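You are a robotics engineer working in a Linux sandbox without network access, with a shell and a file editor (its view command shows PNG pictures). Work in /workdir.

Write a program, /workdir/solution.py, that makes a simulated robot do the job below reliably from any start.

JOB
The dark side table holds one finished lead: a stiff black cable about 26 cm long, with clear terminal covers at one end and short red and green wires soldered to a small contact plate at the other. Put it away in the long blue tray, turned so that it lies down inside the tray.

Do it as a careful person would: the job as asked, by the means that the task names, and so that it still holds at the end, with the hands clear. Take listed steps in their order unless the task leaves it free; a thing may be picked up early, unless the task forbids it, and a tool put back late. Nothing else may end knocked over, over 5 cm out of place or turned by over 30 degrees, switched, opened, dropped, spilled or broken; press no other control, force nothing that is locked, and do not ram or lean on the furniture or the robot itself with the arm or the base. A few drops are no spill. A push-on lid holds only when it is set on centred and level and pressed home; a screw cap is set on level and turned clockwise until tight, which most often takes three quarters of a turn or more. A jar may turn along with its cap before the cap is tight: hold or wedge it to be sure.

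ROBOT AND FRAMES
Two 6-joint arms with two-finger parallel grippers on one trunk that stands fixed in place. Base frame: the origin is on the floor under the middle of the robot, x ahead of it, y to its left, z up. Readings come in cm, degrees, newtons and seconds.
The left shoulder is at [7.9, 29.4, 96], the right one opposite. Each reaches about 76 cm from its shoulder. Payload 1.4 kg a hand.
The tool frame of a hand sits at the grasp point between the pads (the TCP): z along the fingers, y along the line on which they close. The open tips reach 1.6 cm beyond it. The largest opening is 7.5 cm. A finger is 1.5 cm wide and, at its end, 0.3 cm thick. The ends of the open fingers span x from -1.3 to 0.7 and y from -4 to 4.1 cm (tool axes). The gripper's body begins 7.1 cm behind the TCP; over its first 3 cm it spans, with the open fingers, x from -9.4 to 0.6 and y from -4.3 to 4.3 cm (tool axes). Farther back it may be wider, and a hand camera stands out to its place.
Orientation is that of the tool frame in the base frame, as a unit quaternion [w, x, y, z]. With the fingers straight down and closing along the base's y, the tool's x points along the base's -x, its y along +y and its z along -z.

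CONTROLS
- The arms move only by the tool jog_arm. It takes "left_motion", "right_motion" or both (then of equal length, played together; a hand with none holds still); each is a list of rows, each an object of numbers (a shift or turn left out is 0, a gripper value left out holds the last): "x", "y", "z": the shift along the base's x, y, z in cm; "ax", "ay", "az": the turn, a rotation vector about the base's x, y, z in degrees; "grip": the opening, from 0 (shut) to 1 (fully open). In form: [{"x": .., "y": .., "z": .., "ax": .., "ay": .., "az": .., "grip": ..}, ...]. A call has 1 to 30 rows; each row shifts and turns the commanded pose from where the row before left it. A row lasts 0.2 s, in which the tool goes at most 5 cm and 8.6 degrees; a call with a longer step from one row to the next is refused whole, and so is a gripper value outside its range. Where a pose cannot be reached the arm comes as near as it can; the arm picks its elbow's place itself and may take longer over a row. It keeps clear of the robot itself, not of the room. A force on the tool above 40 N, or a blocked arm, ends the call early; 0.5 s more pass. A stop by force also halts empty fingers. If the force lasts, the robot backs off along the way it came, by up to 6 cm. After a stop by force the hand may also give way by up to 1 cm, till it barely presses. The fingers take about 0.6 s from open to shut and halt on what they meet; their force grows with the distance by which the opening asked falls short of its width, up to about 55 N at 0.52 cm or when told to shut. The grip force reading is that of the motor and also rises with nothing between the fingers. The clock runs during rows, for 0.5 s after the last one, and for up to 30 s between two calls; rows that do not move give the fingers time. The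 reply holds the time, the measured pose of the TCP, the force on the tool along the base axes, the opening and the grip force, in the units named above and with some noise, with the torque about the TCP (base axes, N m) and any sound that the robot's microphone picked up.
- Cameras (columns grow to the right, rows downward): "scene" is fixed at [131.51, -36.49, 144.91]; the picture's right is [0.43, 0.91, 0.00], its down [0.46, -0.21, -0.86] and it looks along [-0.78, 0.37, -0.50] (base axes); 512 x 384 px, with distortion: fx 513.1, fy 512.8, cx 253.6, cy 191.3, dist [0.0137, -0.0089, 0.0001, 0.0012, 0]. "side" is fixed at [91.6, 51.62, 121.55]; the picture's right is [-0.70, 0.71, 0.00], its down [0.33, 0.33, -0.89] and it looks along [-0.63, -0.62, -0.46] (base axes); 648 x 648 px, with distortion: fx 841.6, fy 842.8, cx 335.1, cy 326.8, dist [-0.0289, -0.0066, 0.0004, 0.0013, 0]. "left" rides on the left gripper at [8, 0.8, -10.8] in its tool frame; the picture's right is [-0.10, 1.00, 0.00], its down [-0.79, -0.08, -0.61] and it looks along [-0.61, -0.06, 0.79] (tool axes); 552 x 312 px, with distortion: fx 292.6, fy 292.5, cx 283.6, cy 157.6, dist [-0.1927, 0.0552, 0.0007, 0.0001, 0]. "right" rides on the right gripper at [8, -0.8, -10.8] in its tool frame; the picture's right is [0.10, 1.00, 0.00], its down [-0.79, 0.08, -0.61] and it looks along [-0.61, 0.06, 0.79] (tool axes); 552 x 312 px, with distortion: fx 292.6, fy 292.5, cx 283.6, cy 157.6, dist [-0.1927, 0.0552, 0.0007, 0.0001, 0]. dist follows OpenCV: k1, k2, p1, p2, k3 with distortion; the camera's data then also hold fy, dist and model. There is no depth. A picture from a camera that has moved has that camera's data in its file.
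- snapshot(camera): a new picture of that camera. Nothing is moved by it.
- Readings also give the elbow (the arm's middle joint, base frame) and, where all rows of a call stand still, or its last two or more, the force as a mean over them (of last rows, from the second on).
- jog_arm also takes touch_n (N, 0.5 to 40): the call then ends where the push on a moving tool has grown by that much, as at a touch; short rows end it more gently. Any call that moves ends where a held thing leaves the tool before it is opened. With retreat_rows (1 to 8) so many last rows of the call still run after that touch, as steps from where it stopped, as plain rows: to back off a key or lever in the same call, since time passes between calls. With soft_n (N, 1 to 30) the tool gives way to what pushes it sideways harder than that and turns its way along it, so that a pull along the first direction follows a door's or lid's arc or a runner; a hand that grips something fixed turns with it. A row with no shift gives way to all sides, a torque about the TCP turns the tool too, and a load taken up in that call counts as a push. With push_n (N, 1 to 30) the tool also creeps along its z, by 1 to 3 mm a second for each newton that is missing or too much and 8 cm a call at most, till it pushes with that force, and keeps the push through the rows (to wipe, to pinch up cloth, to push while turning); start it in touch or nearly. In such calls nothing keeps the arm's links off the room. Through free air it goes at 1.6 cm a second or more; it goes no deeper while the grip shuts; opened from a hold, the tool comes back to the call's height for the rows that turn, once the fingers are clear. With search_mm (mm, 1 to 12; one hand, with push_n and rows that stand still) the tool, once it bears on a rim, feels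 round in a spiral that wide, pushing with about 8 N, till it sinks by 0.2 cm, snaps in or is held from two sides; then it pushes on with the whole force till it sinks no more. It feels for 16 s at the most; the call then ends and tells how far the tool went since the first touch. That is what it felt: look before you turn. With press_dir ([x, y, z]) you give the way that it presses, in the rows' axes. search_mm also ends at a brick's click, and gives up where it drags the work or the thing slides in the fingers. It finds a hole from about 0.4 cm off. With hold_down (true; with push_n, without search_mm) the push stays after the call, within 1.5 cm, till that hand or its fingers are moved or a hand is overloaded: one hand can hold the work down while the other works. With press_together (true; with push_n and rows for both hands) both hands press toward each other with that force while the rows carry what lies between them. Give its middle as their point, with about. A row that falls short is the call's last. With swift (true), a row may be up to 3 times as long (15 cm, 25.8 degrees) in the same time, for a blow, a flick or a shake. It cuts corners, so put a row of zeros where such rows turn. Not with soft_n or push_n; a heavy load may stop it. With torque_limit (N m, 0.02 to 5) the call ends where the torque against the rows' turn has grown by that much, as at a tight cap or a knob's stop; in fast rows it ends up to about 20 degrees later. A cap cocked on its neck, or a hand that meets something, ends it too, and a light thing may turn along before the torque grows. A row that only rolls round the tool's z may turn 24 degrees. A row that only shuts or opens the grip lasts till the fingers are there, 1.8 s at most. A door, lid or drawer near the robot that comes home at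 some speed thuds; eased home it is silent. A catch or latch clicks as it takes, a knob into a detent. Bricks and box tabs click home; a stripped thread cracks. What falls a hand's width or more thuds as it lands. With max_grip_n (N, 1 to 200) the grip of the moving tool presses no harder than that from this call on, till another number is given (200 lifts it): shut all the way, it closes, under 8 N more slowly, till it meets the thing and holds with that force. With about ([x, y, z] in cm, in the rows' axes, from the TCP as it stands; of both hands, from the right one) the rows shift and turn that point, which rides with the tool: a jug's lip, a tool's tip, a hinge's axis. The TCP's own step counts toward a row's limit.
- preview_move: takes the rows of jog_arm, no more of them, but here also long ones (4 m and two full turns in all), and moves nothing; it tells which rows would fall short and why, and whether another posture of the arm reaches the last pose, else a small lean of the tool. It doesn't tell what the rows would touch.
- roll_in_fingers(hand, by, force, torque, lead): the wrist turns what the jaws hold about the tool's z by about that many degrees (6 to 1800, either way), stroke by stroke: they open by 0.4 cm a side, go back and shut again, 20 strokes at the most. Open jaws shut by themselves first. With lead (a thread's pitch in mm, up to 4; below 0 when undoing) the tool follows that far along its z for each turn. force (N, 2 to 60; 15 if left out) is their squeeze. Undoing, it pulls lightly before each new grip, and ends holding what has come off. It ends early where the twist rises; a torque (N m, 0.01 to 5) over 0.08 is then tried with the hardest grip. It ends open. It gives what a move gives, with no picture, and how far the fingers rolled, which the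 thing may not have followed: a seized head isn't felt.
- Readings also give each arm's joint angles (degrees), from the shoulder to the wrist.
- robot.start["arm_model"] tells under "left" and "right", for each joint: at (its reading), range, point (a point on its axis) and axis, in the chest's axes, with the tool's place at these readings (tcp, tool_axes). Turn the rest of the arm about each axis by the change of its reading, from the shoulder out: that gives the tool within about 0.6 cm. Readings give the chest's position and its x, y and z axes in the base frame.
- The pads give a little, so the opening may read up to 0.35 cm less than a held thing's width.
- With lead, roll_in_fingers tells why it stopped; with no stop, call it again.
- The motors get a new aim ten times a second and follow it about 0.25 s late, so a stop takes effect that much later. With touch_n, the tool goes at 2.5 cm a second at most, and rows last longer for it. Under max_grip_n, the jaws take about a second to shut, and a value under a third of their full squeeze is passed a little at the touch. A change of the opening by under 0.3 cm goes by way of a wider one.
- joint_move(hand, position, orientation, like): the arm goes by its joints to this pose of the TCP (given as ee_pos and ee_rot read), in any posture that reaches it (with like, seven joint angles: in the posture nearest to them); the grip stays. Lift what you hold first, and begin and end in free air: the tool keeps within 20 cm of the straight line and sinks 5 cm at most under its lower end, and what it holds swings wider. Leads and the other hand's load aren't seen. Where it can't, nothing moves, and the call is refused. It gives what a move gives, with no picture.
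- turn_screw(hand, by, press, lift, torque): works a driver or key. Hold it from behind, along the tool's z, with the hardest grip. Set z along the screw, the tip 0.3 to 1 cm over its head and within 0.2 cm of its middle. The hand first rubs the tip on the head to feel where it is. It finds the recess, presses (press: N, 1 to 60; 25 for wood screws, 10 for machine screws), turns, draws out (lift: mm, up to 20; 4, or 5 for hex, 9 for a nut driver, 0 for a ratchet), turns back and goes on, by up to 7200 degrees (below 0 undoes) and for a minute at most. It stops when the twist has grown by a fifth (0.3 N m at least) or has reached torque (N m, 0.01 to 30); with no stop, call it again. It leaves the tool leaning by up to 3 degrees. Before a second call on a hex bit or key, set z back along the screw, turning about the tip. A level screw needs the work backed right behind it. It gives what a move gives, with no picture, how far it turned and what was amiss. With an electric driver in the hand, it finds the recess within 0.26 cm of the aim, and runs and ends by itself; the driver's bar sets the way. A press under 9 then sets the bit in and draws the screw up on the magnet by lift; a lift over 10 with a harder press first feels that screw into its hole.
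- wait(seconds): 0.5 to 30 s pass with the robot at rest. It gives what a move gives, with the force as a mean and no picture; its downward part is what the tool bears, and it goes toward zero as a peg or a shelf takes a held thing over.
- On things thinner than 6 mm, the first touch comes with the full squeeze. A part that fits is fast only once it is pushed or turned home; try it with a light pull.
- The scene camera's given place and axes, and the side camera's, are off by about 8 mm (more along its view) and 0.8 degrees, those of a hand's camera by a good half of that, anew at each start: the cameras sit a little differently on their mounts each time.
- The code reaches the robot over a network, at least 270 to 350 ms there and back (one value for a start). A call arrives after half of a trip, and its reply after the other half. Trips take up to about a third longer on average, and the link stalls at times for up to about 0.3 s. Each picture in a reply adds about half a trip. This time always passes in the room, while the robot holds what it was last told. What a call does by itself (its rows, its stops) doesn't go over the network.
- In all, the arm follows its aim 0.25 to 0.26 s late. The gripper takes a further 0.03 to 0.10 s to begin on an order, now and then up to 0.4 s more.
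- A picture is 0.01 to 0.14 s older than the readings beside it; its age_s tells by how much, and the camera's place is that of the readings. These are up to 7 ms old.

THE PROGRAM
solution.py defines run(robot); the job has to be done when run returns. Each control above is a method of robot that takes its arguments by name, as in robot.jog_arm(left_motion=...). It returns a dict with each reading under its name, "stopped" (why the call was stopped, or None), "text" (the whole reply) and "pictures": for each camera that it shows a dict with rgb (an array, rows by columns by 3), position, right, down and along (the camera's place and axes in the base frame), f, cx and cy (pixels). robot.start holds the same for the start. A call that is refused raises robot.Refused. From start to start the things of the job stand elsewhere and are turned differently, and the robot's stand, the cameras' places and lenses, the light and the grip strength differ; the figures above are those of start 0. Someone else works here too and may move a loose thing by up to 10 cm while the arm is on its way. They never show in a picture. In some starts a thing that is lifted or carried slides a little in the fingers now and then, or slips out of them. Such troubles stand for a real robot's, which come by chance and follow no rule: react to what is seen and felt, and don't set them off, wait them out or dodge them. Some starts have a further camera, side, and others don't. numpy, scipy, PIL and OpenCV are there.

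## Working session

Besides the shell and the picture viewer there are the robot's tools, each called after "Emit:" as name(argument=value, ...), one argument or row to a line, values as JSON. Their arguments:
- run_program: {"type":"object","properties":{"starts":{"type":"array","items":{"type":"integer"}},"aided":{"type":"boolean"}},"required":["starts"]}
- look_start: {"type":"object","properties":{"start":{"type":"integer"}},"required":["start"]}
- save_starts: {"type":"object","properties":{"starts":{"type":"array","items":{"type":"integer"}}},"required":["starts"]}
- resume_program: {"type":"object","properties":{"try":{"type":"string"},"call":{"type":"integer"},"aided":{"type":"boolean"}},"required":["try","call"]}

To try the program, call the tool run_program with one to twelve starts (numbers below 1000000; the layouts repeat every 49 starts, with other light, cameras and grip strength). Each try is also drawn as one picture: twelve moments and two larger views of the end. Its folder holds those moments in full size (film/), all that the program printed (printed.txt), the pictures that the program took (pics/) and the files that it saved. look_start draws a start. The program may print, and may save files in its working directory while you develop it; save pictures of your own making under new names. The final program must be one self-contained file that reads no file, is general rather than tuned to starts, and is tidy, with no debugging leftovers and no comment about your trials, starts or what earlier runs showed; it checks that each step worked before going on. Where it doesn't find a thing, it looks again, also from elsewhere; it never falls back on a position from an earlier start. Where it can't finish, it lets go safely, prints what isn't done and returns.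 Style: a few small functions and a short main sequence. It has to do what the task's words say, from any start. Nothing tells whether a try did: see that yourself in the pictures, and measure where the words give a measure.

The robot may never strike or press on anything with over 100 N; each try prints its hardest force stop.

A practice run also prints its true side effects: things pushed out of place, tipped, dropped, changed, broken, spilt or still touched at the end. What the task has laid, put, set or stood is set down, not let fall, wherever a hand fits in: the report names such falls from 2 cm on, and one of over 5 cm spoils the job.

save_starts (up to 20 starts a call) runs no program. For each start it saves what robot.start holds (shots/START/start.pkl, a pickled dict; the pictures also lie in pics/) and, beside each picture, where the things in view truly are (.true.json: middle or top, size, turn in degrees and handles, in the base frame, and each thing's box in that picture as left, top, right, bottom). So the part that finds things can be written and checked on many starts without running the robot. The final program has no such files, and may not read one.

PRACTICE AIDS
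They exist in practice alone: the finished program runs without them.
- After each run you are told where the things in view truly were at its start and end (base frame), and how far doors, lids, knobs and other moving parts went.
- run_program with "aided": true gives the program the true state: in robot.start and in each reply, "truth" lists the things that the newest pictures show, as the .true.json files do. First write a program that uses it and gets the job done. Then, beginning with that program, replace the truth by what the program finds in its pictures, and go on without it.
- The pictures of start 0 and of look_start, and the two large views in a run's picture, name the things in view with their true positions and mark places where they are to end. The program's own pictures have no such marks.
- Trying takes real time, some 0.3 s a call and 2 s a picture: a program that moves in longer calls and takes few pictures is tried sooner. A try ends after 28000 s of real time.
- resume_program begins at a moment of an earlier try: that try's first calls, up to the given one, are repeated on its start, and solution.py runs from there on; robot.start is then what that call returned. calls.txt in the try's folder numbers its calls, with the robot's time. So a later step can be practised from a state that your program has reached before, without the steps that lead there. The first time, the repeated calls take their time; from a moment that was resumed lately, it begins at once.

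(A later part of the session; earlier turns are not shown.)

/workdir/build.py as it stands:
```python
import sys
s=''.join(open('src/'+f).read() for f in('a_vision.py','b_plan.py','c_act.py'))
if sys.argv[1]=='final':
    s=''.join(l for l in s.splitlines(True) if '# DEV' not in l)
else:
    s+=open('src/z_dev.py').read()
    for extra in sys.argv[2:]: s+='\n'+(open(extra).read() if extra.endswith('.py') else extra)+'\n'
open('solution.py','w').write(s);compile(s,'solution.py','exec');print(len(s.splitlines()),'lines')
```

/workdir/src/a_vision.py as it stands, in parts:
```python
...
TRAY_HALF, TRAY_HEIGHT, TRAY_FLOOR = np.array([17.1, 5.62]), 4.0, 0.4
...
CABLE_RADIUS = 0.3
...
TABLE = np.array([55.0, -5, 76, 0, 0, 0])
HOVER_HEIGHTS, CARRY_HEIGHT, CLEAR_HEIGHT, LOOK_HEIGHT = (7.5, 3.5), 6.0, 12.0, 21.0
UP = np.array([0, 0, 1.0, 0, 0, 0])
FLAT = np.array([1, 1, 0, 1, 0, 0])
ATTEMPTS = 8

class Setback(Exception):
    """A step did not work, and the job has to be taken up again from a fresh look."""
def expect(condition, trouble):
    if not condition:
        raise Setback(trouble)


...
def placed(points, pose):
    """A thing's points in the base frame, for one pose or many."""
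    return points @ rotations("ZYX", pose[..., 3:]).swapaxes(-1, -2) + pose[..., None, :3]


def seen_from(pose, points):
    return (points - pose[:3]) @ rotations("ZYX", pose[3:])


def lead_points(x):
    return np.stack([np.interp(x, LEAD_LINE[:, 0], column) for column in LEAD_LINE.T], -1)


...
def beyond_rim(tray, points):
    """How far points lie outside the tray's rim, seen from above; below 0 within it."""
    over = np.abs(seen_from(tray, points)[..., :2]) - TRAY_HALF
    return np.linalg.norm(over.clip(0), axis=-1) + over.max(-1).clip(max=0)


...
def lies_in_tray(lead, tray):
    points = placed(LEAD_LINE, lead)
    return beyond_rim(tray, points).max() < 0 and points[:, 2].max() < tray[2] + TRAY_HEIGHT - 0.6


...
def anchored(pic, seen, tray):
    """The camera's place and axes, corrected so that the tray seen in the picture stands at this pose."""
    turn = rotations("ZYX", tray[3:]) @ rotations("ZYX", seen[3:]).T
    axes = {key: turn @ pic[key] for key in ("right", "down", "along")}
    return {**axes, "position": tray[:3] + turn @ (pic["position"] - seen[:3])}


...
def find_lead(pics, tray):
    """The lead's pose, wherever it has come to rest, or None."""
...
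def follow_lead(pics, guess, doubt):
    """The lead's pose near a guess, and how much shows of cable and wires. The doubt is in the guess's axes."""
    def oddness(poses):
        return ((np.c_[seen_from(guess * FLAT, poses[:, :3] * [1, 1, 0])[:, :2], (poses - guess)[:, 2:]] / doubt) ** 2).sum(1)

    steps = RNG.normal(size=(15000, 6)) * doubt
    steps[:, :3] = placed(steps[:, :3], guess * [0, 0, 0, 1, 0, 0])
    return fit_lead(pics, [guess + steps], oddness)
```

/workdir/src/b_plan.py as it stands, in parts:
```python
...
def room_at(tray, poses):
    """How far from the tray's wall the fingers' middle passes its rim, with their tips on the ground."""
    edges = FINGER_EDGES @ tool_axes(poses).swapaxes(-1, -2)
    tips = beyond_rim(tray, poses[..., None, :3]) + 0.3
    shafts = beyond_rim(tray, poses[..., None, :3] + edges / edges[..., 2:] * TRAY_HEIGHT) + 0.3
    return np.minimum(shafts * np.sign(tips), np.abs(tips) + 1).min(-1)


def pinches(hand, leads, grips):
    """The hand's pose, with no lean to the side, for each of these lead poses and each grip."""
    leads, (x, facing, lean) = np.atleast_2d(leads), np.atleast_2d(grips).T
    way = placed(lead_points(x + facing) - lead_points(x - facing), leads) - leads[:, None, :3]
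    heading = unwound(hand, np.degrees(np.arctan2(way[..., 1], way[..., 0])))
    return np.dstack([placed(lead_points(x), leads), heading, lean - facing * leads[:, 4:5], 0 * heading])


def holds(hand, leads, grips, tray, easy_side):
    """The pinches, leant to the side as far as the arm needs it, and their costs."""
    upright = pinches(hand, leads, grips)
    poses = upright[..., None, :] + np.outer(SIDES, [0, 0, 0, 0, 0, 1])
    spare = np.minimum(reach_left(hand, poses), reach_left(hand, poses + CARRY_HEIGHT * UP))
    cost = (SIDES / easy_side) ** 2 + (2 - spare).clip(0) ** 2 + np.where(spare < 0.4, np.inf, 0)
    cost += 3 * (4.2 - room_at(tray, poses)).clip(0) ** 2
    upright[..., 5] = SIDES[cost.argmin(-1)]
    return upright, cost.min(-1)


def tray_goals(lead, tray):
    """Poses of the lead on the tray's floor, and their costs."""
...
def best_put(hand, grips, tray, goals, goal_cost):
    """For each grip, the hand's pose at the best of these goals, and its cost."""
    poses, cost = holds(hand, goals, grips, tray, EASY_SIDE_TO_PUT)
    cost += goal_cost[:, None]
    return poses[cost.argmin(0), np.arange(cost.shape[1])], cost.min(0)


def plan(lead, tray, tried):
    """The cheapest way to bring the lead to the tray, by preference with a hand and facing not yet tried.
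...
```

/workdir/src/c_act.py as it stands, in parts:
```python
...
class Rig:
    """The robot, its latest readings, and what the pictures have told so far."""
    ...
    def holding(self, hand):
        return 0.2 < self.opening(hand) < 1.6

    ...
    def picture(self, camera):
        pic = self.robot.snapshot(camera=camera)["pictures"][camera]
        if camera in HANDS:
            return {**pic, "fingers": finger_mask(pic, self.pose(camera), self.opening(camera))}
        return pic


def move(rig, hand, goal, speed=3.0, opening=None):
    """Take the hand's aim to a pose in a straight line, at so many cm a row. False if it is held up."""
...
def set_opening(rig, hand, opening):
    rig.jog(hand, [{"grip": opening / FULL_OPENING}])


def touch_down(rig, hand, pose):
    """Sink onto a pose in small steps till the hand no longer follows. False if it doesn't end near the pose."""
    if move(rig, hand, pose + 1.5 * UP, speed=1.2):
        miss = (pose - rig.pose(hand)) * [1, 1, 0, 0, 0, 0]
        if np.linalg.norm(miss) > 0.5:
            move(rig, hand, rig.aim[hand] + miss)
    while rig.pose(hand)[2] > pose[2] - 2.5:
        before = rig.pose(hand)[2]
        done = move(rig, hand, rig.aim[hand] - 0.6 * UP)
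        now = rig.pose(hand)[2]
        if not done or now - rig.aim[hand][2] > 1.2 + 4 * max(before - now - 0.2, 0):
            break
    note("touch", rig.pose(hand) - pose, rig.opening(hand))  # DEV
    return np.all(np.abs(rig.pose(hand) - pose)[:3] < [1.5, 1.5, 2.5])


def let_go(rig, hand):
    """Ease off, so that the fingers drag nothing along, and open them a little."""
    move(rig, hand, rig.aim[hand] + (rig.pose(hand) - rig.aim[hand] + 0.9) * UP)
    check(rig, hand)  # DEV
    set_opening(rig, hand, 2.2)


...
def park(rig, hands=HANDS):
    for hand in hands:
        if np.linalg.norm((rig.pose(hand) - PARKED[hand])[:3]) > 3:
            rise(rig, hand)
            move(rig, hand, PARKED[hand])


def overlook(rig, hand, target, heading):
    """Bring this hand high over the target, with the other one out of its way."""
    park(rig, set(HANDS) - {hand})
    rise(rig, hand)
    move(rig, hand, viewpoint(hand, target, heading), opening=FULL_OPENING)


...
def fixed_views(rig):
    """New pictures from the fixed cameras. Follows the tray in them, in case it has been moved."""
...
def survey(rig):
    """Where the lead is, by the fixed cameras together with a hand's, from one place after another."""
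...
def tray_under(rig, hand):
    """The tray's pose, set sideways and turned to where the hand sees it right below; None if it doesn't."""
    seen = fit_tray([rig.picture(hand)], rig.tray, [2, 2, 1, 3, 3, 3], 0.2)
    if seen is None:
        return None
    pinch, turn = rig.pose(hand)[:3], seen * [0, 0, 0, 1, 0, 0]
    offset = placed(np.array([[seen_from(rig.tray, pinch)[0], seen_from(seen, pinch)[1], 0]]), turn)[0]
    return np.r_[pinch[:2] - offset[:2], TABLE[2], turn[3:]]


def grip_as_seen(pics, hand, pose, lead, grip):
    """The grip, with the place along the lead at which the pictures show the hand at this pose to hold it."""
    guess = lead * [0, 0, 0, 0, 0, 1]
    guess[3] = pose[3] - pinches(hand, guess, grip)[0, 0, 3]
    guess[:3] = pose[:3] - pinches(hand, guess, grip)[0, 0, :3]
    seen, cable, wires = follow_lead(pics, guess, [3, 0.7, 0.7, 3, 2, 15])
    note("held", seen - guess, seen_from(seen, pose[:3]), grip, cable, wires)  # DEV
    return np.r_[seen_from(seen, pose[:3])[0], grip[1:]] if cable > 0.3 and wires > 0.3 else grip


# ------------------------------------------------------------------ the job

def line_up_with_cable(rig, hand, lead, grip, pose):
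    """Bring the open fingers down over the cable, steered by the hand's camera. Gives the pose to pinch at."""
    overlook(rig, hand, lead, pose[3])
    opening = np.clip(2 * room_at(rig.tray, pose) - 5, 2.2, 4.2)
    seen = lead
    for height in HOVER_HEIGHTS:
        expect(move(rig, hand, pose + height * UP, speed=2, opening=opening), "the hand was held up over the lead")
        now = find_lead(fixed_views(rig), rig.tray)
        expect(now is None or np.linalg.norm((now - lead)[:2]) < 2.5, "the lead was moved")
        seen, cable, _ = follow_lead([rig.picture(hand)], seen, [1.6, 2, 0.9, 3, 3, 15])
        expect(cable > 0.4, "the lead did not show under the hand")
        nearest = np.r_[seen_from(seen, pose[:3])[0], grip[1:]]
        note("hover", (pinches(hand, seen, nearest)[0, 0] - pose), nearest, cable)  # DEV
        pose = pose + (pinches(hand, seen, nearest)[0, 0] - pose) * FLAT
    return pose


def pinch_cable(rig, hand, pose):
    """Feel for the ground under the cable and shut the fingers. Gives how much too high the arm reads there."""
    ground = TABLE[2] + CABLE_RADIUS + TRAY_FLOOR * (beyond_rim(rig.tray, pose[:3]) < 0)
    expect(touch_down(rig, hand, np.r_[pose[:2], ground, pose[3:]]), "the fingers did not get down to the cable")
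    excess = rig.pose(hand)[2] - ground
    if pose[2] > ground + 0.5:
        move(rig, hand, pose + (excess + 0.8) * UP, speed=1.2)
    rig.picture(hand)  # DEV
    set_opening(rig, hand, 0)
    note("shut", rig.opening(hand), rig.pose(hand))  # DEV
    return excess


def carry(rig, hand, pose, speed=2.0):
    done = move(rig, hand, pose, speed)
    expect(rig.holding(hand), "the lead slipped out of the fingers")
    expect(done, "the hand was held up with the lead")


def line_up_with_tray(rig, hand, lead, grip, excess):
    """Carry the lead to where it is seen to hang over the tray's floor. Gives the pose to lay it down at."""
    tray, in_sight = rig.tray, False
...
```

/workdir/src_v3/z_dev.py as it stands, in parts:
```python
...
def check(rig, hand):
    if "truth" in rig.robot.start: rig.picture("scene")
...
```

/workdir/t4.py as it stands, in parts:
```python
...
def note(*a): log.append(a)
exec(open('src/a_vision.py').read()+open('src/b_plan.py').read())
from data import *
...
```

```bash
cd /workdir && cp -r src src_v4 && python3 - <<'EOF'
import re
a=open('src/a_vision.py').read()
a=a.replace('''HOVER_HEIGHTS, CARRY_HEIGHT, CLEAR_HEIGHT, LOOK_HEIGHT = (7.5, 3.5), 6.0, 12.0, 21.0''','''HOVER_HEIGHTS, HANG_HEIGHT, CARRY_HEIGHT, CLEAR_HEIGHT, LOOK_HEIGHT = (7.5, 3.5), 4.0, 6.0, 12.0, 21.0''')
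open('src/a_vision.py','w').write(a)

b=open('src/b_plan.py').read()
b=b.replace('''    return np.dstack([placed(lead_points(x), leads), heading, lean - facing * leads[:, 4:5], 0 * heading])''','''    return np.dstack([placed(lead_points(x), leads), heading, lean + 0 * heading, 0 * heading])''')
b=b.replace('''    cost += 3 * (4.2 - room_at(tray, poses)).clip(0) ** 2
''','''    cost += 3 * (4.2 - room_at(tray, poses)).clip(0) ** 2 + ((poses[..., 2] - tray[2] - 1).clip(0) / 1.5) ** 2
''')
open('src/b_plan.py','w').write(b)

c=open('src/c_act.py').read()
c=c.replace('''        return 0.2 < self.opening(hand) < 1.6''','''        return 0.33 < self.opening(hand) < 0.9''')
old=c[c.index('def touch_down'):c.index('    while rig.pose(hand)[2] > pose[2] - 2.5:')]
new='''def touch_down(rig, hand, pose):
    """Sink onto a pose in small steps till the hand no longer follows. False if it doesn't end near the pose."""
    if np.linalg.norm((pose - rig.aim[hand])[:2]) > 1:
        move(rig, hand, pose + (rig.aim[hand] - pose) * UP, speed=1.2)
    if move(rig, hand, pose + 1.5 * UP, speed=1.2):
        miss = (pose - rig.pose(hand)) * [1, 1, 0, 0, 0, 0]
        if np.linalg.norm(miss) > 0.5:
            move(rig, hand, rig.aim[hand] + miss)
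'''
c=c.replace(old,new)
old=c[c.index('def grip_as_seen'):c.index('    seen, cable, wires = follow_lead(pics, guess')]
new='''def grip_as_seen(pics, hand, pose, lead, grip):
    """The grip, with the place along the lead at which the pictures show the hand at this pose to hold it."""
    guess = lead + (pose[3] - pinches(hand, lead, grip)[0, 0, 3]) * TURN
    guess[:3] += pose[:3] - [*pinches(hand, guess, grip)[0, 0, :2], TABLE[2] + CABLE_RADIUS]
'''
c=c.replace(old,new)
c=c[:c.index('# ------------------------------------------------------------------ the job')]+'''# ------------------------------------------------------------------ the job

def line_up_with_cable(rig, hand, lead, grip, pose):
    """Bring the open fingers down over the cable, steered by the hand's camera. Gives the pose to pinch at."""
    overlook(rig, hand, lead, pose[3])
    opening = np.clip(2 * room_at(rig.tray, pose) - 5, 2.2, 4.2)
    seen = lead
    for height in HOVER_HEIGHTS:
        expect(move(rig, hand, pose + height * UP, speed=2, opening=opening), "the hand was held up over the lead")
        now = find_lead(fixed_views(rig), rig.tray)
        expect(now is None or np.linalg.norm((now - lead)[:2]) < 2.5, "the lead was moved")
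        seen, cable, _ = follow_lead([rig.picture(hand)], seen, [1.6, 2, 0.9, 3, 3, 15])
        expect(cable > 0.4, "the lead did not show under the hand")
        nearest = np.r_[seen_from(seen, pose[:3])[0], grip[1:]]
        note("hover", (pinches(hand, seen, nearest)[0, 0] - pose), nearest, cable, _)  # DEV
        pose = pose + (pinches(hand, seen, nearest)[0, 0] - pose) * FLAT
    ground = TABLE[2] + TRAY_FLOOR * (beyond_rim(rig.tray, pose[:3]) < 0)
    return np.r_[pose[:2], ground + CABLE_RADIUS, pose[3:]]


def carry(rig, hand, pose):
    """Take the held lead up, across and down again till it hangs over a pose. False if it is lost or held up."""
    over = pose + CARRY_HEIGHT * UP
    path = [(rig.aim[hand] + (over - rig.aim[hand] + 0.7) * UP, 1.2), (over, 2), (pose + HANG_HEIGHT * UP, 1.2)]
    return all(move(rig, hand, stop, speed) and rig.holding(hand) for stop, speed in path)


def line_up_with_tray(rig, hand, lead, grip, excess):
    """Carry the lead to where it is seen to hang over the tray's floor. Gives the pose to lay it down at."""
    tray, in_sight = rig.tray, False
    for _ in range(5):
        (pose,), (cost,) = best_put(hand, grip, tray, *tray_goals(lead, tray))
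        expect(np.isfinite(cost), "the tray is out of reach")
        miss = pose - rig.pose(hand)
        note("put", pose, cost, miss, in_sight)  # DEV
        if in_sight and np.linalg.norm(miss[:2]) < 3 and abs(miss[3]) < 10:
            return pose
        expect(carry(rig, hand, pose + excess * UP), "the lead slipped out or was held up on its way")
        pics, under = fixed_views(rig), tray_under(rig, hand)
        in_sight = under is not None
        tray = under if in_sight else rig.tray
        pics = [{**pic, **anchored(pic, rig.tray, tray)} for pic in pics]
        grip = grip_as_seen(pics, hand, rig.pose(hand) - excess * UP, lead, grip)
    raise Setback("the lead could not be lined up with the tray")


def move_lead(rig, lead):
    """Lay the lead into the tray, or down at a stopover if no hand reaches both. Failing that, put it back."""
    hand, grip, origin, goal = plan(lead, rig.tray, rig.tried)
    rig.tried.append((hand, grip[1]))
    origin = line_up_with_cable(rig, hand, lead, grip, origin)
    expect(touch_down(rig, hand, origin), "the fingers did not get down to the cable")
    excess = rig.pose(hand)[2] - origin[2]  # how much too high the arm reads with its fingertips on the ground
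    set_opening(rig, hand, 0)
    note("shut", rig.opening(hand), rig.pose(hand))  # DEV
    try:
        expect(rig.holding(hand), "the fingers missed the cable")
        if goal is None:
            goal = line_up_with_tray(rig, hand, lead, grip, excess)
        else:
            expect(carry(rig, hand, goal + excess * UP), "the lead slipped out or was held up on its way")
        expect(touch_down(rig, hand, goal + excess * UP), "the lead did not come down all the way")
        expect(rig.holding(hand), "the lead slipped out as it came down")
    except Setback:
        if rig.holding(hand) and carry(rig, hand, origin + excess * UP):
            touch_down(rig, hand, origin + excess * UP)
        raise
    finally:
        let_go(rig, hand)


def put_away(rig):
    """Work till the lead is seen to lie down in the tray. False if that doesn't come about."""
    for attempts_left in reversed(range(ATTEMPTS + 1)):
        try:
            lead = survey(rig)
            if lies_in_tray(lead, rig.tray):
                return True
            if attempts_left:
                move_lead(rig, lead)
        except Setback as setback:
            note("SETBACK", str(setback))  # DEV
            print(f"Setback: {setback}.")
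            rig.tray = None
    return False


def run(robot):
    rig = Rig(robot)
    done = put_away(rig)
    park(rig)
    print("The lead lies in the tray." if done else "Not done: the lead was not seen to lie down in the tray.")
'''
open('src/c_act.py','w').write(c)
a=open('src/a_vision.py').read()
a=a.replace('''UP = np.array([0, 0, 1.0, 0, 0, 0])
FLAT = np.array([1, 1, 0, 1, 0, 0])
''','''UP, TURN, FLAT = np.array([[0, 0, 1.0, 0, 0, 0], [0, 0, 0, 1, 0, 0], [1, 1, 0, 1, 0, 0]])
''')
a=a.replace("guess * [0, 0, 0, 1, 0, 0]","guess * TURN")
open('src/a_vision.py','w').write(a)
c=open('src/c_act.py').read()
c=c.replace("seen * [0, 0, 0, 1, 0, 0]","seen * TURN")
open('src/c_act.py','w').write(c)
EOF
cat t5.py; cat data.py; cat vis.py; cat logs.py; cat t4.py; nproc
```

```text
from vis import *
from data import load
import sys,time,pickle
out={}
for n in range(int(sys.argv[1]),60,2):
    s,l,t,_=load(n);T=true_tray(t);L=true_lead(l)
    P=s['pictures'];t0=time.time()
    a=fit_tray([P['scene']],TABLE,WIDE);tray=a*FLAT+76*UP
    b=fit_tray([P['side']],tray,[2,2,1.5,1.5,1,1]);sh=NOTES[-1][3]
    pics=[{**P['scene'],**anchored(P['scene'],a,tray)}]
    l1=find_lead(pics,tray);e1=NOTES[-1][2];t1=time.time()
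    if b is not None: pics.append({**P['side'],**anchored(P['side'],b,tray)})
    l2=find_lead(pics,tray);e2=NOTES[-1][2]
    rel=lambda x:None if x is None else np.r_[(x-L)[:3]-(tray-T)[:3],wrap(x[3]-L[3]),x[4:]]
    out[n]=(a,b,l1,l2,T,L)
    print(n,'scene',(a-T)[:3],'side',None if b is None else (b-T)[:3],round(sh,2),'L1',rel(l1),'L2',rel(l2),e2,f'{t1-t0:.0f} {time.time()-t1:.0f}',flush=True)
pickle.dump(out,open(f't5_{sys.argv[1]}.pkl','wb'))
import pickle,json,glob,os,numpy as np
def load(n):
    s=pickle.load(open(f'/workdir/shots/{n}/start.pkl','rb'))
    th={}
    for f in glob.glob(f'/workdir/shots/{n}/pics/*.true.json'):
        for t in json.load(open(f))['things']: th[t['name']]=t
    l=th.get('soldered lead');t=th.get('blue finished-work tray')
    if t is None and 'done tray' in th:
        d=th['done tray'];t=dict(centre=[d['top'][0],d['top'][1],78.0],yaw=d['yaw'])
    return s,l,t,th
import numpy as np
np.set_printoptions(precision=1,suppress=True,linewidth=200)
NOTES=[]
def note(*a): NOTES.append(a)
exec(open('/workdir/src/a_vision.py').read())
def true_tray(t): return np.array([*t['centre'][:2],76,t['yaw'],0,0.])
def true_lead(l):
    y=np.radians(l['yaw']+5)
    return np.array([l['centre'][0]-1.2*np.sin(y),l['centre'][1]+1.2*np.cos(y),l['centre'][2]-0.9,l['yaw']+5,0,0.])
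WIDE=[14,14,1.2,60,.8,.8]
import pickle,glob,numpy as np
from scipy.spatial.transform import Rotation as R
np.set_printoptions(precision=1,suppress=True,linewidth=200)
q=lambda w:R.from_quat([w[1],w[2],w[3],w[0]])
def events(run):
    """(index, camera, pic, last reading, lead truth, tray truth) for each snapshot"""
    L=pickle.load(open(f'/workdir/runs/{run}/log.pkl','rb'))
    rd=None;lead=tray=None;out=[];n=0;last=None
    for e in L:
        if e[0]=='note':
            last=e[1];continue
        n+=1
        if e[0]=='start': rd=e[2];n-=1;continue
        if e[0]!='snapshot': rd=e[2];continue
        th={t['name']:t for t in e[2].get('truth',[])}
        lead=th.get('soldered lead',lead);tray=th.get('blue finished-work tray',tray)
        cam=e[1]['camera'];out.append((n,cam,e[2]['pictures'][cam],rd,lead,tray))
    return out
def allruns(pat='00[567]'):
    return sorted((p.split('/')[-2] for p in glob.glob(f'/workdir/runs/{pat}_start*/log.pkl')),key=lambda r:(r[:3],int(r.split('start')[1])))
import time
log=[]
def note(*a): log.append(a)
exec(open('src/a_vision.py').read()+open('src/b_plan.py').read())
from data import *
np.set_printoptions(precision=1,suppress=True,linewidth=170)
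rng=np.random.default_rng(1);bad=0;tot=0;det=0
def pl(L,T):
    try: return plan(L,T,[])
    except Setback: return None
for n in range(49):
    s,l,t,th=load(n)
    L=np.array([*l['centre'][:2],76.3,l['yaw']+5,0,0]);T=np.array([*t['centre'][:2],76,t['yaw'],0,0.])
    L[:3]+=placed(np.array([[0,1.2,0]]),L*[0,0,0,1,1,1])[0]
    log.clear();t0=time.time();p=pl(L,T)
    e=log[-1] if p and p[3] is not None else log[0]
    if log[0][1]>7:print(n,e[0],round(log[0][1],1),round(e[1],1),*e[2:],round(time.time()-t0,1), p is None)
    for k in range(4):
        a=rng.uniform(0,6.3);d=np.r_[rng.uniform(5,10)*np.array([np.cos(a),np.sin(a)]),0,0,0,0]
        L2,T2=(L+d,T) if k<3 else (L,T+d)
        if beyond_rim(T2,placed(LEAD_LINE,L2)).min()<1:continue
        p=pl(L2,T2);tot+=1;det+=bool(p and p[3] is not None)
        if p is None:print('   none',n,k,L2[:4],T2[:4]);bad+=1
print(bad,det,tot)
2
```

```bash
cd /workdir && export OMP_NUM_THREADS=1 && cp t5_0.txt t5_0_old.txt && cp t5_1.txt t5_1_old.txt && sed -i 's/TABLE,WIDE)/TABLE,WIDE,0.5)/; s/\[2,2,1.5,1.5,1,1\])/[2,2,1.5,1.5,1,1],0.3)/' t5.py && (python3 t5.py 0 > t5_0.txt & python3 t5.py 1 > t5_1.txt; wait); sort -n t5_0.txt t5_1.txt | sed 's/scene.*L1/L1/' | cut -c1-170
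```

```text
0 L1 [-0.2 -0.2  0.  -3.3  0.  11.1] L2 [ -0.1  -0.2   0.   -3.1   0.  -11.1] [[96.0, 78.0, 75.0], [93.0, 99.0, 75.0]] 4 6
1 L1 [-0.3  0.1  0.  -0.8  0.  -2. ] L2 [ 0.1 -0.   0.  -0.3  0.  -8.7] [[98.0, 88.0, 89.0], [94.0, 92.0, -7.0]] 4 6
2 L1 [-0.  -0.1  0.  -0.6  0.  11.9] L2 [-0.2  0.4  0.   0.3  0.   3. ] [[90.0, 88.0, 59.0], [97.0, 63.0, 46.0]] 4 6
3 L1 [-0.5 -0.4  0.  -1.4  0.   0.3] L2 [-0.1  0.1  0.   0.8  0.  -3.6] [[83.0, 70.0, 58.0], [96.0, 98.0, 76.0]] 3 6
4 L1 [-0.2 -0.3  0.  -2.   0.   1.7] L2 [-0.2 -0.4  0.  -1.5  0.  -0.2] [[94.0, 83.0, 72.0], [90.0, 99.0, 73.0]] 4 6
5 L1 [-0.2  0.4  0.   0.3  0.   1.7] L2 [-0.1  0.3  0.   0.2  0.  -4.7] [[92.0, 87.0, 60.0], [90.0, 70.0, 85.0]] 4 6
6 L1 [-0.9 -0.5  0.4  3.7  0.  -2.3] L2 [-0.8 -0.3  0.4  1.8  0.  13.3] [[93.0, 87.0, 21.0], [93.0, 87.0, 82.0]] 4 6
7 L1 [ 0.   0.   0.  -0.   0.  -8.3] L2 [-0.   0.   0.   0.1  0.  -8.2] [[99.0, 91.0, 81.0], [96.0, 65.0, 80.0]] 4 6
8 L1 [-1.1 -0.1  0.2  1.7  0.   3.2] L2 [-0.4 -0.4  0.2  0.5  0.  -5.8] [[98.0, 66.0, 37.0], [87.0, 92.0, 71.0]] 4 6
9 L1 [-0.   0.1  0.  -0.2  0.  -6.1] L2 [-0.1  0.1  0.   0.4  0.  -2.7] [[97.0, 92.0, 76.0], [91.0, 47.0, 82.0]] 4 7
10 L1 [-0.6 -0.2  0.  -1.7  0.  -5.7] L2 [-0.1 -0.2  0.  -1.4  0.  -7.6] [[99.0, 77.0, 34.0], [98.0, 93.0, 10.0]] 4 7
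11 L1 [-0.2 -0.2  0.  -0.8  0.  -3.9] L2 [-0.2 -0.4  0.  -0.5  0.   3.8] [[95.0, 98.0, 79.0], [100.0, 99.0, 80.0]] 4 7
12 L1 [  0.2  -0.1   0.   -1.    0.  -15.4] L2 [-0.5  0.1  0.  -0.1  0.   0.3] [[97.0, 76.0, 57.0], [98.0, 86.0, 53.0]] 4 7
13 L1 [ 0.1 -0.1  0.   0.8  0.  10.3] L2 [-0.   0.1  0.  -0.7  0.  16. ] [[70.0, 77.0, 67.0], [99.0, 83.0, 90.0]] 4 7
14 L1 [-0.7 -0.2  0.  -0.5  0.  13.3] L2 [-0.6 -0.3  0.   1.5  0.  -8.8] [[90.0, 79.0, 26.0], [96.0, 96.0, 75.0]] 4 7
15 L1 [-0.3 -1.1  0.4  0.3  0.   7.2] L2 [ 0.3 -0.6  0.4  0.3  0.  10.6] [[88.0, 69.0, 32.0], [99.0, 95.0, 81.0]] 4 7
16 L1 [ 0.4 -0.2  0.1 -1.   0.  -7. ] L2 [-0.2  0.2  0.1  2.   0.  -5.1] [[83.0, 54.0, 28.0], [98.0, 89.0, 92.0]] 4 7
17 L1 [  0.1   0.1   0.   -1.3   0.  -12.1] L2 [-0.1  0.2  0.  -1.6  0.  -4.2] [[96.0, 80.0, 63.0], [100.0, 93.0, 88.0]] 4 6
18 L1 [-0.6 -0.2  0.1 -2.7  0.   8.8] L2 [ 0.2 -0.2  0.1 -0.6  0.  -4.2] [[95.0, 86.0, 44.0], [96.0, 98.0, 84.0]] 4 7
19 L1 [-0.4 -0.   0.   0.8  0.   4.9] L2 [-0.2  0.   0.   0.1  0.  -5.3] [[99.0, 87.0, 79.0], [99.0, 91.0, 91.0]] 4 6
20 L1 [-0.7  0.   0.3 -0.2  0.   8.9] L2 [-0.4  0.1  0.3 -0.3  0.   5. ] [[93.0, 83.0, 68.0], [97.0, 97.0, 93.0]] 4 6
21 L1 [ 0.1 -0.5  0.  -0.8  0.   2.5] L2 [-0.1 -0.3  0.  -1.3  0.   9.2] [[95.0, 80.0, 81.0], [99.0, 99.0, 76.0]] 4 7
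22 L1 [  0.4   0.5   0.   -1.6   0.  -13.5] L2 [  0.4   0.4   0.   -1.1   0.  -11.5] [[85.0, 85.0, 78.0], [96.0, 89.0, 76.0]] 4 7
23 L1 [-0.1 -0.5  0.1 -0.8  0.   1. ] L2 [-0.4 -0.4  0.1 -0.7  0.   2.9] [[95.0, 82.0, 21.0], [86.0, 98.0, 88.0]] 4 7
24 L1 [-0.7 -0.4  0.  -2.   0.  20.7] L2 [ 0.1 -0.3  0.  -1.9  0.  15. ] [[98.0, 77.0, -13.0], [58.0, 70.0, 66.0]] 4 7
25 L1 [ 0.   0.   0.  -0.4  0.  -9.4] L2 [  0.4  -0.2   0.    0.1   0.  -16.2] [[93.0, 87.0, 88.0], [-5.0, 65.0, 58.0]] 4 7
26 L1 [-0.1  0.2  0.   3.   0.   6. ] L2 [  0.1   0.1   0.    2.4   0.  -13.3] [[70.0, 75.0, 70.0], [97.0, 84.0, 75.0]] 4 7
27 L1 [  0.5  -0.2   0.   -1.6   0.  -13.7] L2 [ -0.6   0.1   0.    0.4   0.  -16. ] [[87.0, 56.0, 22.0], [98.0, 84.0, 92.0]] 4 7
28 L1 [  0.5  -0.1   0.   -1.3   0.  -10.4] L2 [ 0.3  0.1  0.  -1.6  0.  -6.9] [[97.0, 87.0, 74.0], [74.0, 82.0, 10.0]] 4 7
29 L1 [ -0.    0.2   0.   -0.2   0.  -10.6] L2 [  0.1   0.1   0.   -0.3   0.  -12.4] [[90.0, 82.0, 96.0], [97.0, 96.0, 77.0]] 4 7
30 L1 [ 0.1  0.4  0.  -1.5  0.  -5. ] L2 [  0.3   0.6   0.   -2.4   0.  -16. ] [[78.0, 73.0, 63.0], [95.0, 75.0, 44.0]] 4 6
31 L1 [-0.4 -0.5  0.  -0.5  0.   8.9] L2 [ 0.  -0.2  0.  -0.3  0.   1.6] [[92.0, 83.0, 66.0], [94.0, 97.0, 53.0]] 4 7
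32 L1 [-0.6 -0.   0.1 -0.8  0.  -2.4] L2 [ 0.1  0.7  0.1 -0.7  0.  -6.7] [[85.0, 92.0, 55.0], [96.0, 72.0, 24.0]] 4 6
33 L1 [-0.5 -0.7  0.   0.4  0.  18.3] L2 [-0.1 -0.2  0.  -0.7  0.   3.7] [[94.0, 91.0, 48.0], [99.0, 93.0, 89.0]] 4 6
34 L1 [-0.3 -0.   0.1  0.2  0.  -3.4] L2 [ 0.1  0.   0.1  0.7  0.  -8. ] [[92.0, 82.0, 48.0], [96.0, 97.0, 90.0]] 4 7
35 L1 [-1.2  0.1  0.   0.6  0.  13.7] L2 [-0.5  0.2  0.  -0.2  0.  -3.4] [[94.0, 87.0, 9.0], [98.0, 81.0, 57.0]] 4 7
36 L1 [-0.6  0.3  0.2  1.3  0.  -4.6] L2 [-0.6  0.3  0.2  1.   0.   1.4] [[94.0, 74.0, 81.0], [98.0, 85.0, 98.0]] 4 7
37 L1 [-0.5  0.3  0.4  1.8  0.  22.7] L2 [-0.2 -0.3  0.4  1.   0.   9.3] [[94.0, 67.0, 79.0], [88.0, 98.0, 73.0]] 5 7
38 L1 [-0.9  0.2  0.4  3.9  0.  18.9] L2 [ 0.3 -0.2  0.4  0.3  0.  -1.2] [[93.0, 65.0, 69.0], [96.0, 96.0, 70.0]] 4 7
39 L1 [ -0.1   0.3   0.    0.    0.  -10.4] L2 [  0.3   0.1   0.   -0.1   0.  -13.6] [[89.0, 83.0, -11.0], [98.0, 88.0, 79.0]] 4 7
40 L1 [ 0.   0.2  0.  -0.6  0.  -2.5] L2 [-0.2  0.3  0.   0.1  0.  -6.8] [[94.0, 92.0, 78.0], [82.0, 67.0, 59.0]] 4 7
41 L1 [-0.5 -0.3  0.  -1.3  0.   3.3] L2 [-0.4 -0.3  0.   0.1  0.  -1.5] [[98.0, 93.0, 64.0], [94.0, 99.0, 89.0]] 4 7
42 L1 [-0.8  0.3  0.   3.3  0.   7.8] L2 [ 0.4 -0.   0.  -2.   0.  27.6] [[79.0, 51.0, 64.0], [99.0, 97.0, 66.0]] 4 7
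43 L1 [ 0.2  0.2  0.  -0.6  0.   6.8] L2 [  0.1   0.4   0.   -1.1   0.  -12.1] [[64.0, 73.0, 36.0], [100.0, 93.0, 86.0]] 4 7
44 L1 [ 0.1  0.1  0.  -1.   0.  -8.4] L2 [ 0.2  0.1  0.  -1.   0.  -8.9] [[94.0, 90.0, 86.0], [83.0, 70.0, 61.0]] 4 7
45 L1 [-0.6  0.2  0.   0.7  0.   1.2] L2 [-0.6  0.2  0.   0.4  0.  -1.6] [[97.0, 93.0, 61.0], [92.0, 94.0, 47.0]] 4 7
46 L1 [-0.2 -0.   0.   0.5  0.  -9.3] L2 [  0.2   0.1   0.    0.3   0.  -16.2] [[81.0, 77.0, 80.0], [98.0, 95.0, 29.0]] 4 7
47 L1 [-0.5 -0.4  0.3  0.2  0.   7. ] L2 [ 0.1 -0.3  0.3  2.2  0.   9.8] [[98.0, 79.0, 30.0], [99.0, 84.0, 66.0]] 4 7
48 L1 [-0.   0.2  0.  -1.4  0.  -3.2] L2 [-0.1  0.2  0.  -1.   0.  -1.3] [[98.0, 93.0, 58.0], [69.0, 85.0, 4.0]] 4 6
49 L1 [-0.3 -0.2  0.  -1.8  0.   3.5] L2 [ -0.1   0.1   0.   -1.6   0.  -18.2] [[98.0, 91.0, 55.0], [91.0, 97.0, 63.0]] 4 7
50 L1 [ 0.   0.4  0.  -0.6  0.   1.6] L2 [  0.4   0.2   0.   -0.7   0.  -10.4] [[98.0, 85.0, 81.0], [96.0, 76.0, 23.0]] 4 6
51 L1 [ -0.7  -0.3   0.   -0.9   0.  -10.8] L2 [-0.  -0.   0.  -1.5  0.  -3.9] [[94.0, 79.0, 79.0], [99.0, 85.0, 74.0]] 4 6
52 L1 [ 0.2  0.3  0.  -0.4  0.  -9. ] L2 [ -0.1   1.    0.   -3.8   0.  -11.1] [[80.0, 42.0, 27.0], [100.0, 81.0, 68.0]] 3 6
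53 L1 [-0.1 -0.4  0.   0.7  0.   3.4] L2 [-0.  -0.5  0.  -0.2  0.   0.2] [[92.0, 84.0, 79.0], [97.0, 92.0, 65.0]] 3 6
54 L1 [-0.1  0.2  0.  -0.   0.   2.9] L2 [ 0.   0.2  0.  -0.4  0.   0.1] [[94.0, 94.0, 60.0], [94.0, 84.0, 32.0]] 4 6
55 L1 [-0.6 -0.1  0.4  2.5  0.  -4.8] L2 [-0.8 -0.   0.4  0.9  0.   7.9] [[91.0, 78.0, 2.0], [97.0, 95.0, 50.0]] 4 6
56 L1 [ 0.   0.   0.  -0.3  0.  -2.7] L2 [-0.1  0.   0.  -0.1  0.  -3.5] [[98.0, 88.0, 75.0], [98.0, 56.0, 80.0]] 4 7
57 L1 [-0.3 -0.4  0.2 -0.4  0.   7.7] L2 [-0.4 -0.7  0.2 -0.1  0.  12.2] [[93.0, 86.0, 62.0], [99.0, 96.0, -16.0]] 4 6
58 L1 [ 0.1 -0.   0.   0.2  0.   9.6] L2 [-0.   0.2  0.   0.3  0.  -8.3] [[93.0, 93.0, 73.0], [98.0, 97.0, 71.0]] 4 6
59 L1 [-0.6 -0.6  0.  -1.5  0.  -2.4] L2 [-0.3 -0.5  0.  -0.3  0.  -9.2] [[96.0, 96.0, 83.0], [99.0, 72.0, 94.0]] 4 6
```

```bash
cd /workdir && python3 - <<'EOF'
import re,numpy as np
for tag in('_old',''):
    rows=[l for f in('t5_0%s.txt'%tag,'t5_1%s.txt'%tag) for l in open(f)]
    E=np.array([eval(re.search(r'\[\[.*\]\]',l).group(0)) for l in rows if re.search(r'\[\[.*\]\]',l) and len(eval(re.search(r'\[\[.*\]\]',l).group(0)))==2])
    print(tag,len(E),E.mean(0).round(1).tolist(),E.min(0).tolist())
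EOF
cat t9.py; cat t8.py; ls runs | tr '\n' ' '
```

```text
_old 60 [[91.9, 82.1, 60.9], [93.0, 86.2, 65.8]] [[70.0, 59.0, -15.0], [8.0, 43.0, -16.0]]
 60 [[91.5, 81.0, 57.7], [92.5, 86.6, 65.1]] [[64.0, 42.0, -13.0], [-5.0, 47.0, -16.0]]
from vis import *
from logs import *
import pickle
L=pickle.load(open('runs/012_start41/log.pkl','rb'))
notes=[e[1] for e in L if e[0]=='note']
sv=[n for n in notes if n[0]=='survey']
ev=events('012_start41')
print([(e[0],e[1]) for e in ev][:26])
for k,lead in ((sv[1][1],sv[1][1]),):
    hov=[e for e in ev if e[1]=='right' and 40<e[0]<51 and e[3]['right_opening']<3]
    for e in hov:
        for rep in range(2):
            s,c,w=follow_lead([e[2]],lead,[1.6,2,.9,3,3,15]);print(e[0],s,round(c,2),round(w,2),'lateral',seen_from(true_tray(e[5]),placed(lead_points([4.]),s))[0], 'truth',e[4]['centre'])
from vis import *
from logs import *
import sys,pickle
# best false fit inside an empty tray, and true fits at the end
for run in allruns('00[89]')[int(sys.argv[1])::2]:
    L=pickle.load(open(f'runs/{run}/log.pkl','rb'))
    notes=[e[1] for e in L if e[0]=='note']
    tray=[n for n in notes if n[0]=='survey'][0][2].copy()
    ev=events(run)
    k=[i for i,e in enumerate(ev) if e[1]=='right'][0]
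    out=run
    for e in ev[k-2:k+1]:
        pic=e[2];seen=fit_tray([pic],tray,[3,3,1.5,3,3,3],0.3)
        pic={**pic,**anchored(pic,seen,tray)}
        loc=RNG.uniform(-1,1,(20000,6))*[4,4,0,15,0,60]+[0,0,.7,0,0,-60]
        seeds=np.c_[placed(loc[:,:3],tray),loc[:,3]+tray[3]+180*RNG.integers(2,size=20000),loc[:,4:]]
        odd=lambda p:((p[:,2]-76.7)/.8)**2+(p[:,4]/2)**2+(((p[:,5:]-LEAD_ROLLS)/25)**2).min(1)+100*(beyond_rim(tray,placed(LEAD_LINE,p)).max(1)>0)
        p,c,w=fit_lead([pic],[seeds],odd)
        out+=f' | {e[1]} {c:.2f} {w:.2f}'
    print(out,'  TRUE',[n for n in notes if n[0]=='lead fit'][-1][2],flush=True)
004_start0 005_start1 005_start3 006_start10 006_start2 006_start4 006_start5 006_start6 006_start7 006_start8 006_start9 007_start11 007_start12 007_start13 007_start14 007_start15 007_start16 007_start17 007_start18 007_start19 007_start20 007_start21 007_start22 008_start23 008_start24 008_start25 008_start3 009_start124 009_start125 009_start126 009_start127 009_start128 009_start129 009_start130 009_start131 010_start34 010_start35 010_start36 010_start37 010_start38 010_start39 012_start34 012_start39 012_start40 012_start41 012_start42 012_start44 
```

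```bash
cd /workdir && cat > inj_slip.py <<'EOF'
_move = move; _dropped = []
def move(rig, hand, goal, speed=3.0, opening=None):
    if speed == 2 and opening is None and rig.holding(hand) and not _dropped:
        seed = int(abs(rig.robot.start["pictures"]["scene"]["position"]).sum() * 1000)
        f = np.random.default_rng(seed).uniform(*_RANGE); _dropped.append(f)
        _move(rig, hand, rig.aim[hand] + f * (goal - rig.aim[hand]), 2.0)
        set_opening(rig, hand, 2.0); note("INJECT drop", f); rig.robot.wait(seconds=1); set_opening(rig, hand, 0)
        check(rig, hand)
    return _move(rig, hand, goal, speed, opening)
EOF
python3 build.py dev "_NOSIDE=False"
```

```text
732 lines
```

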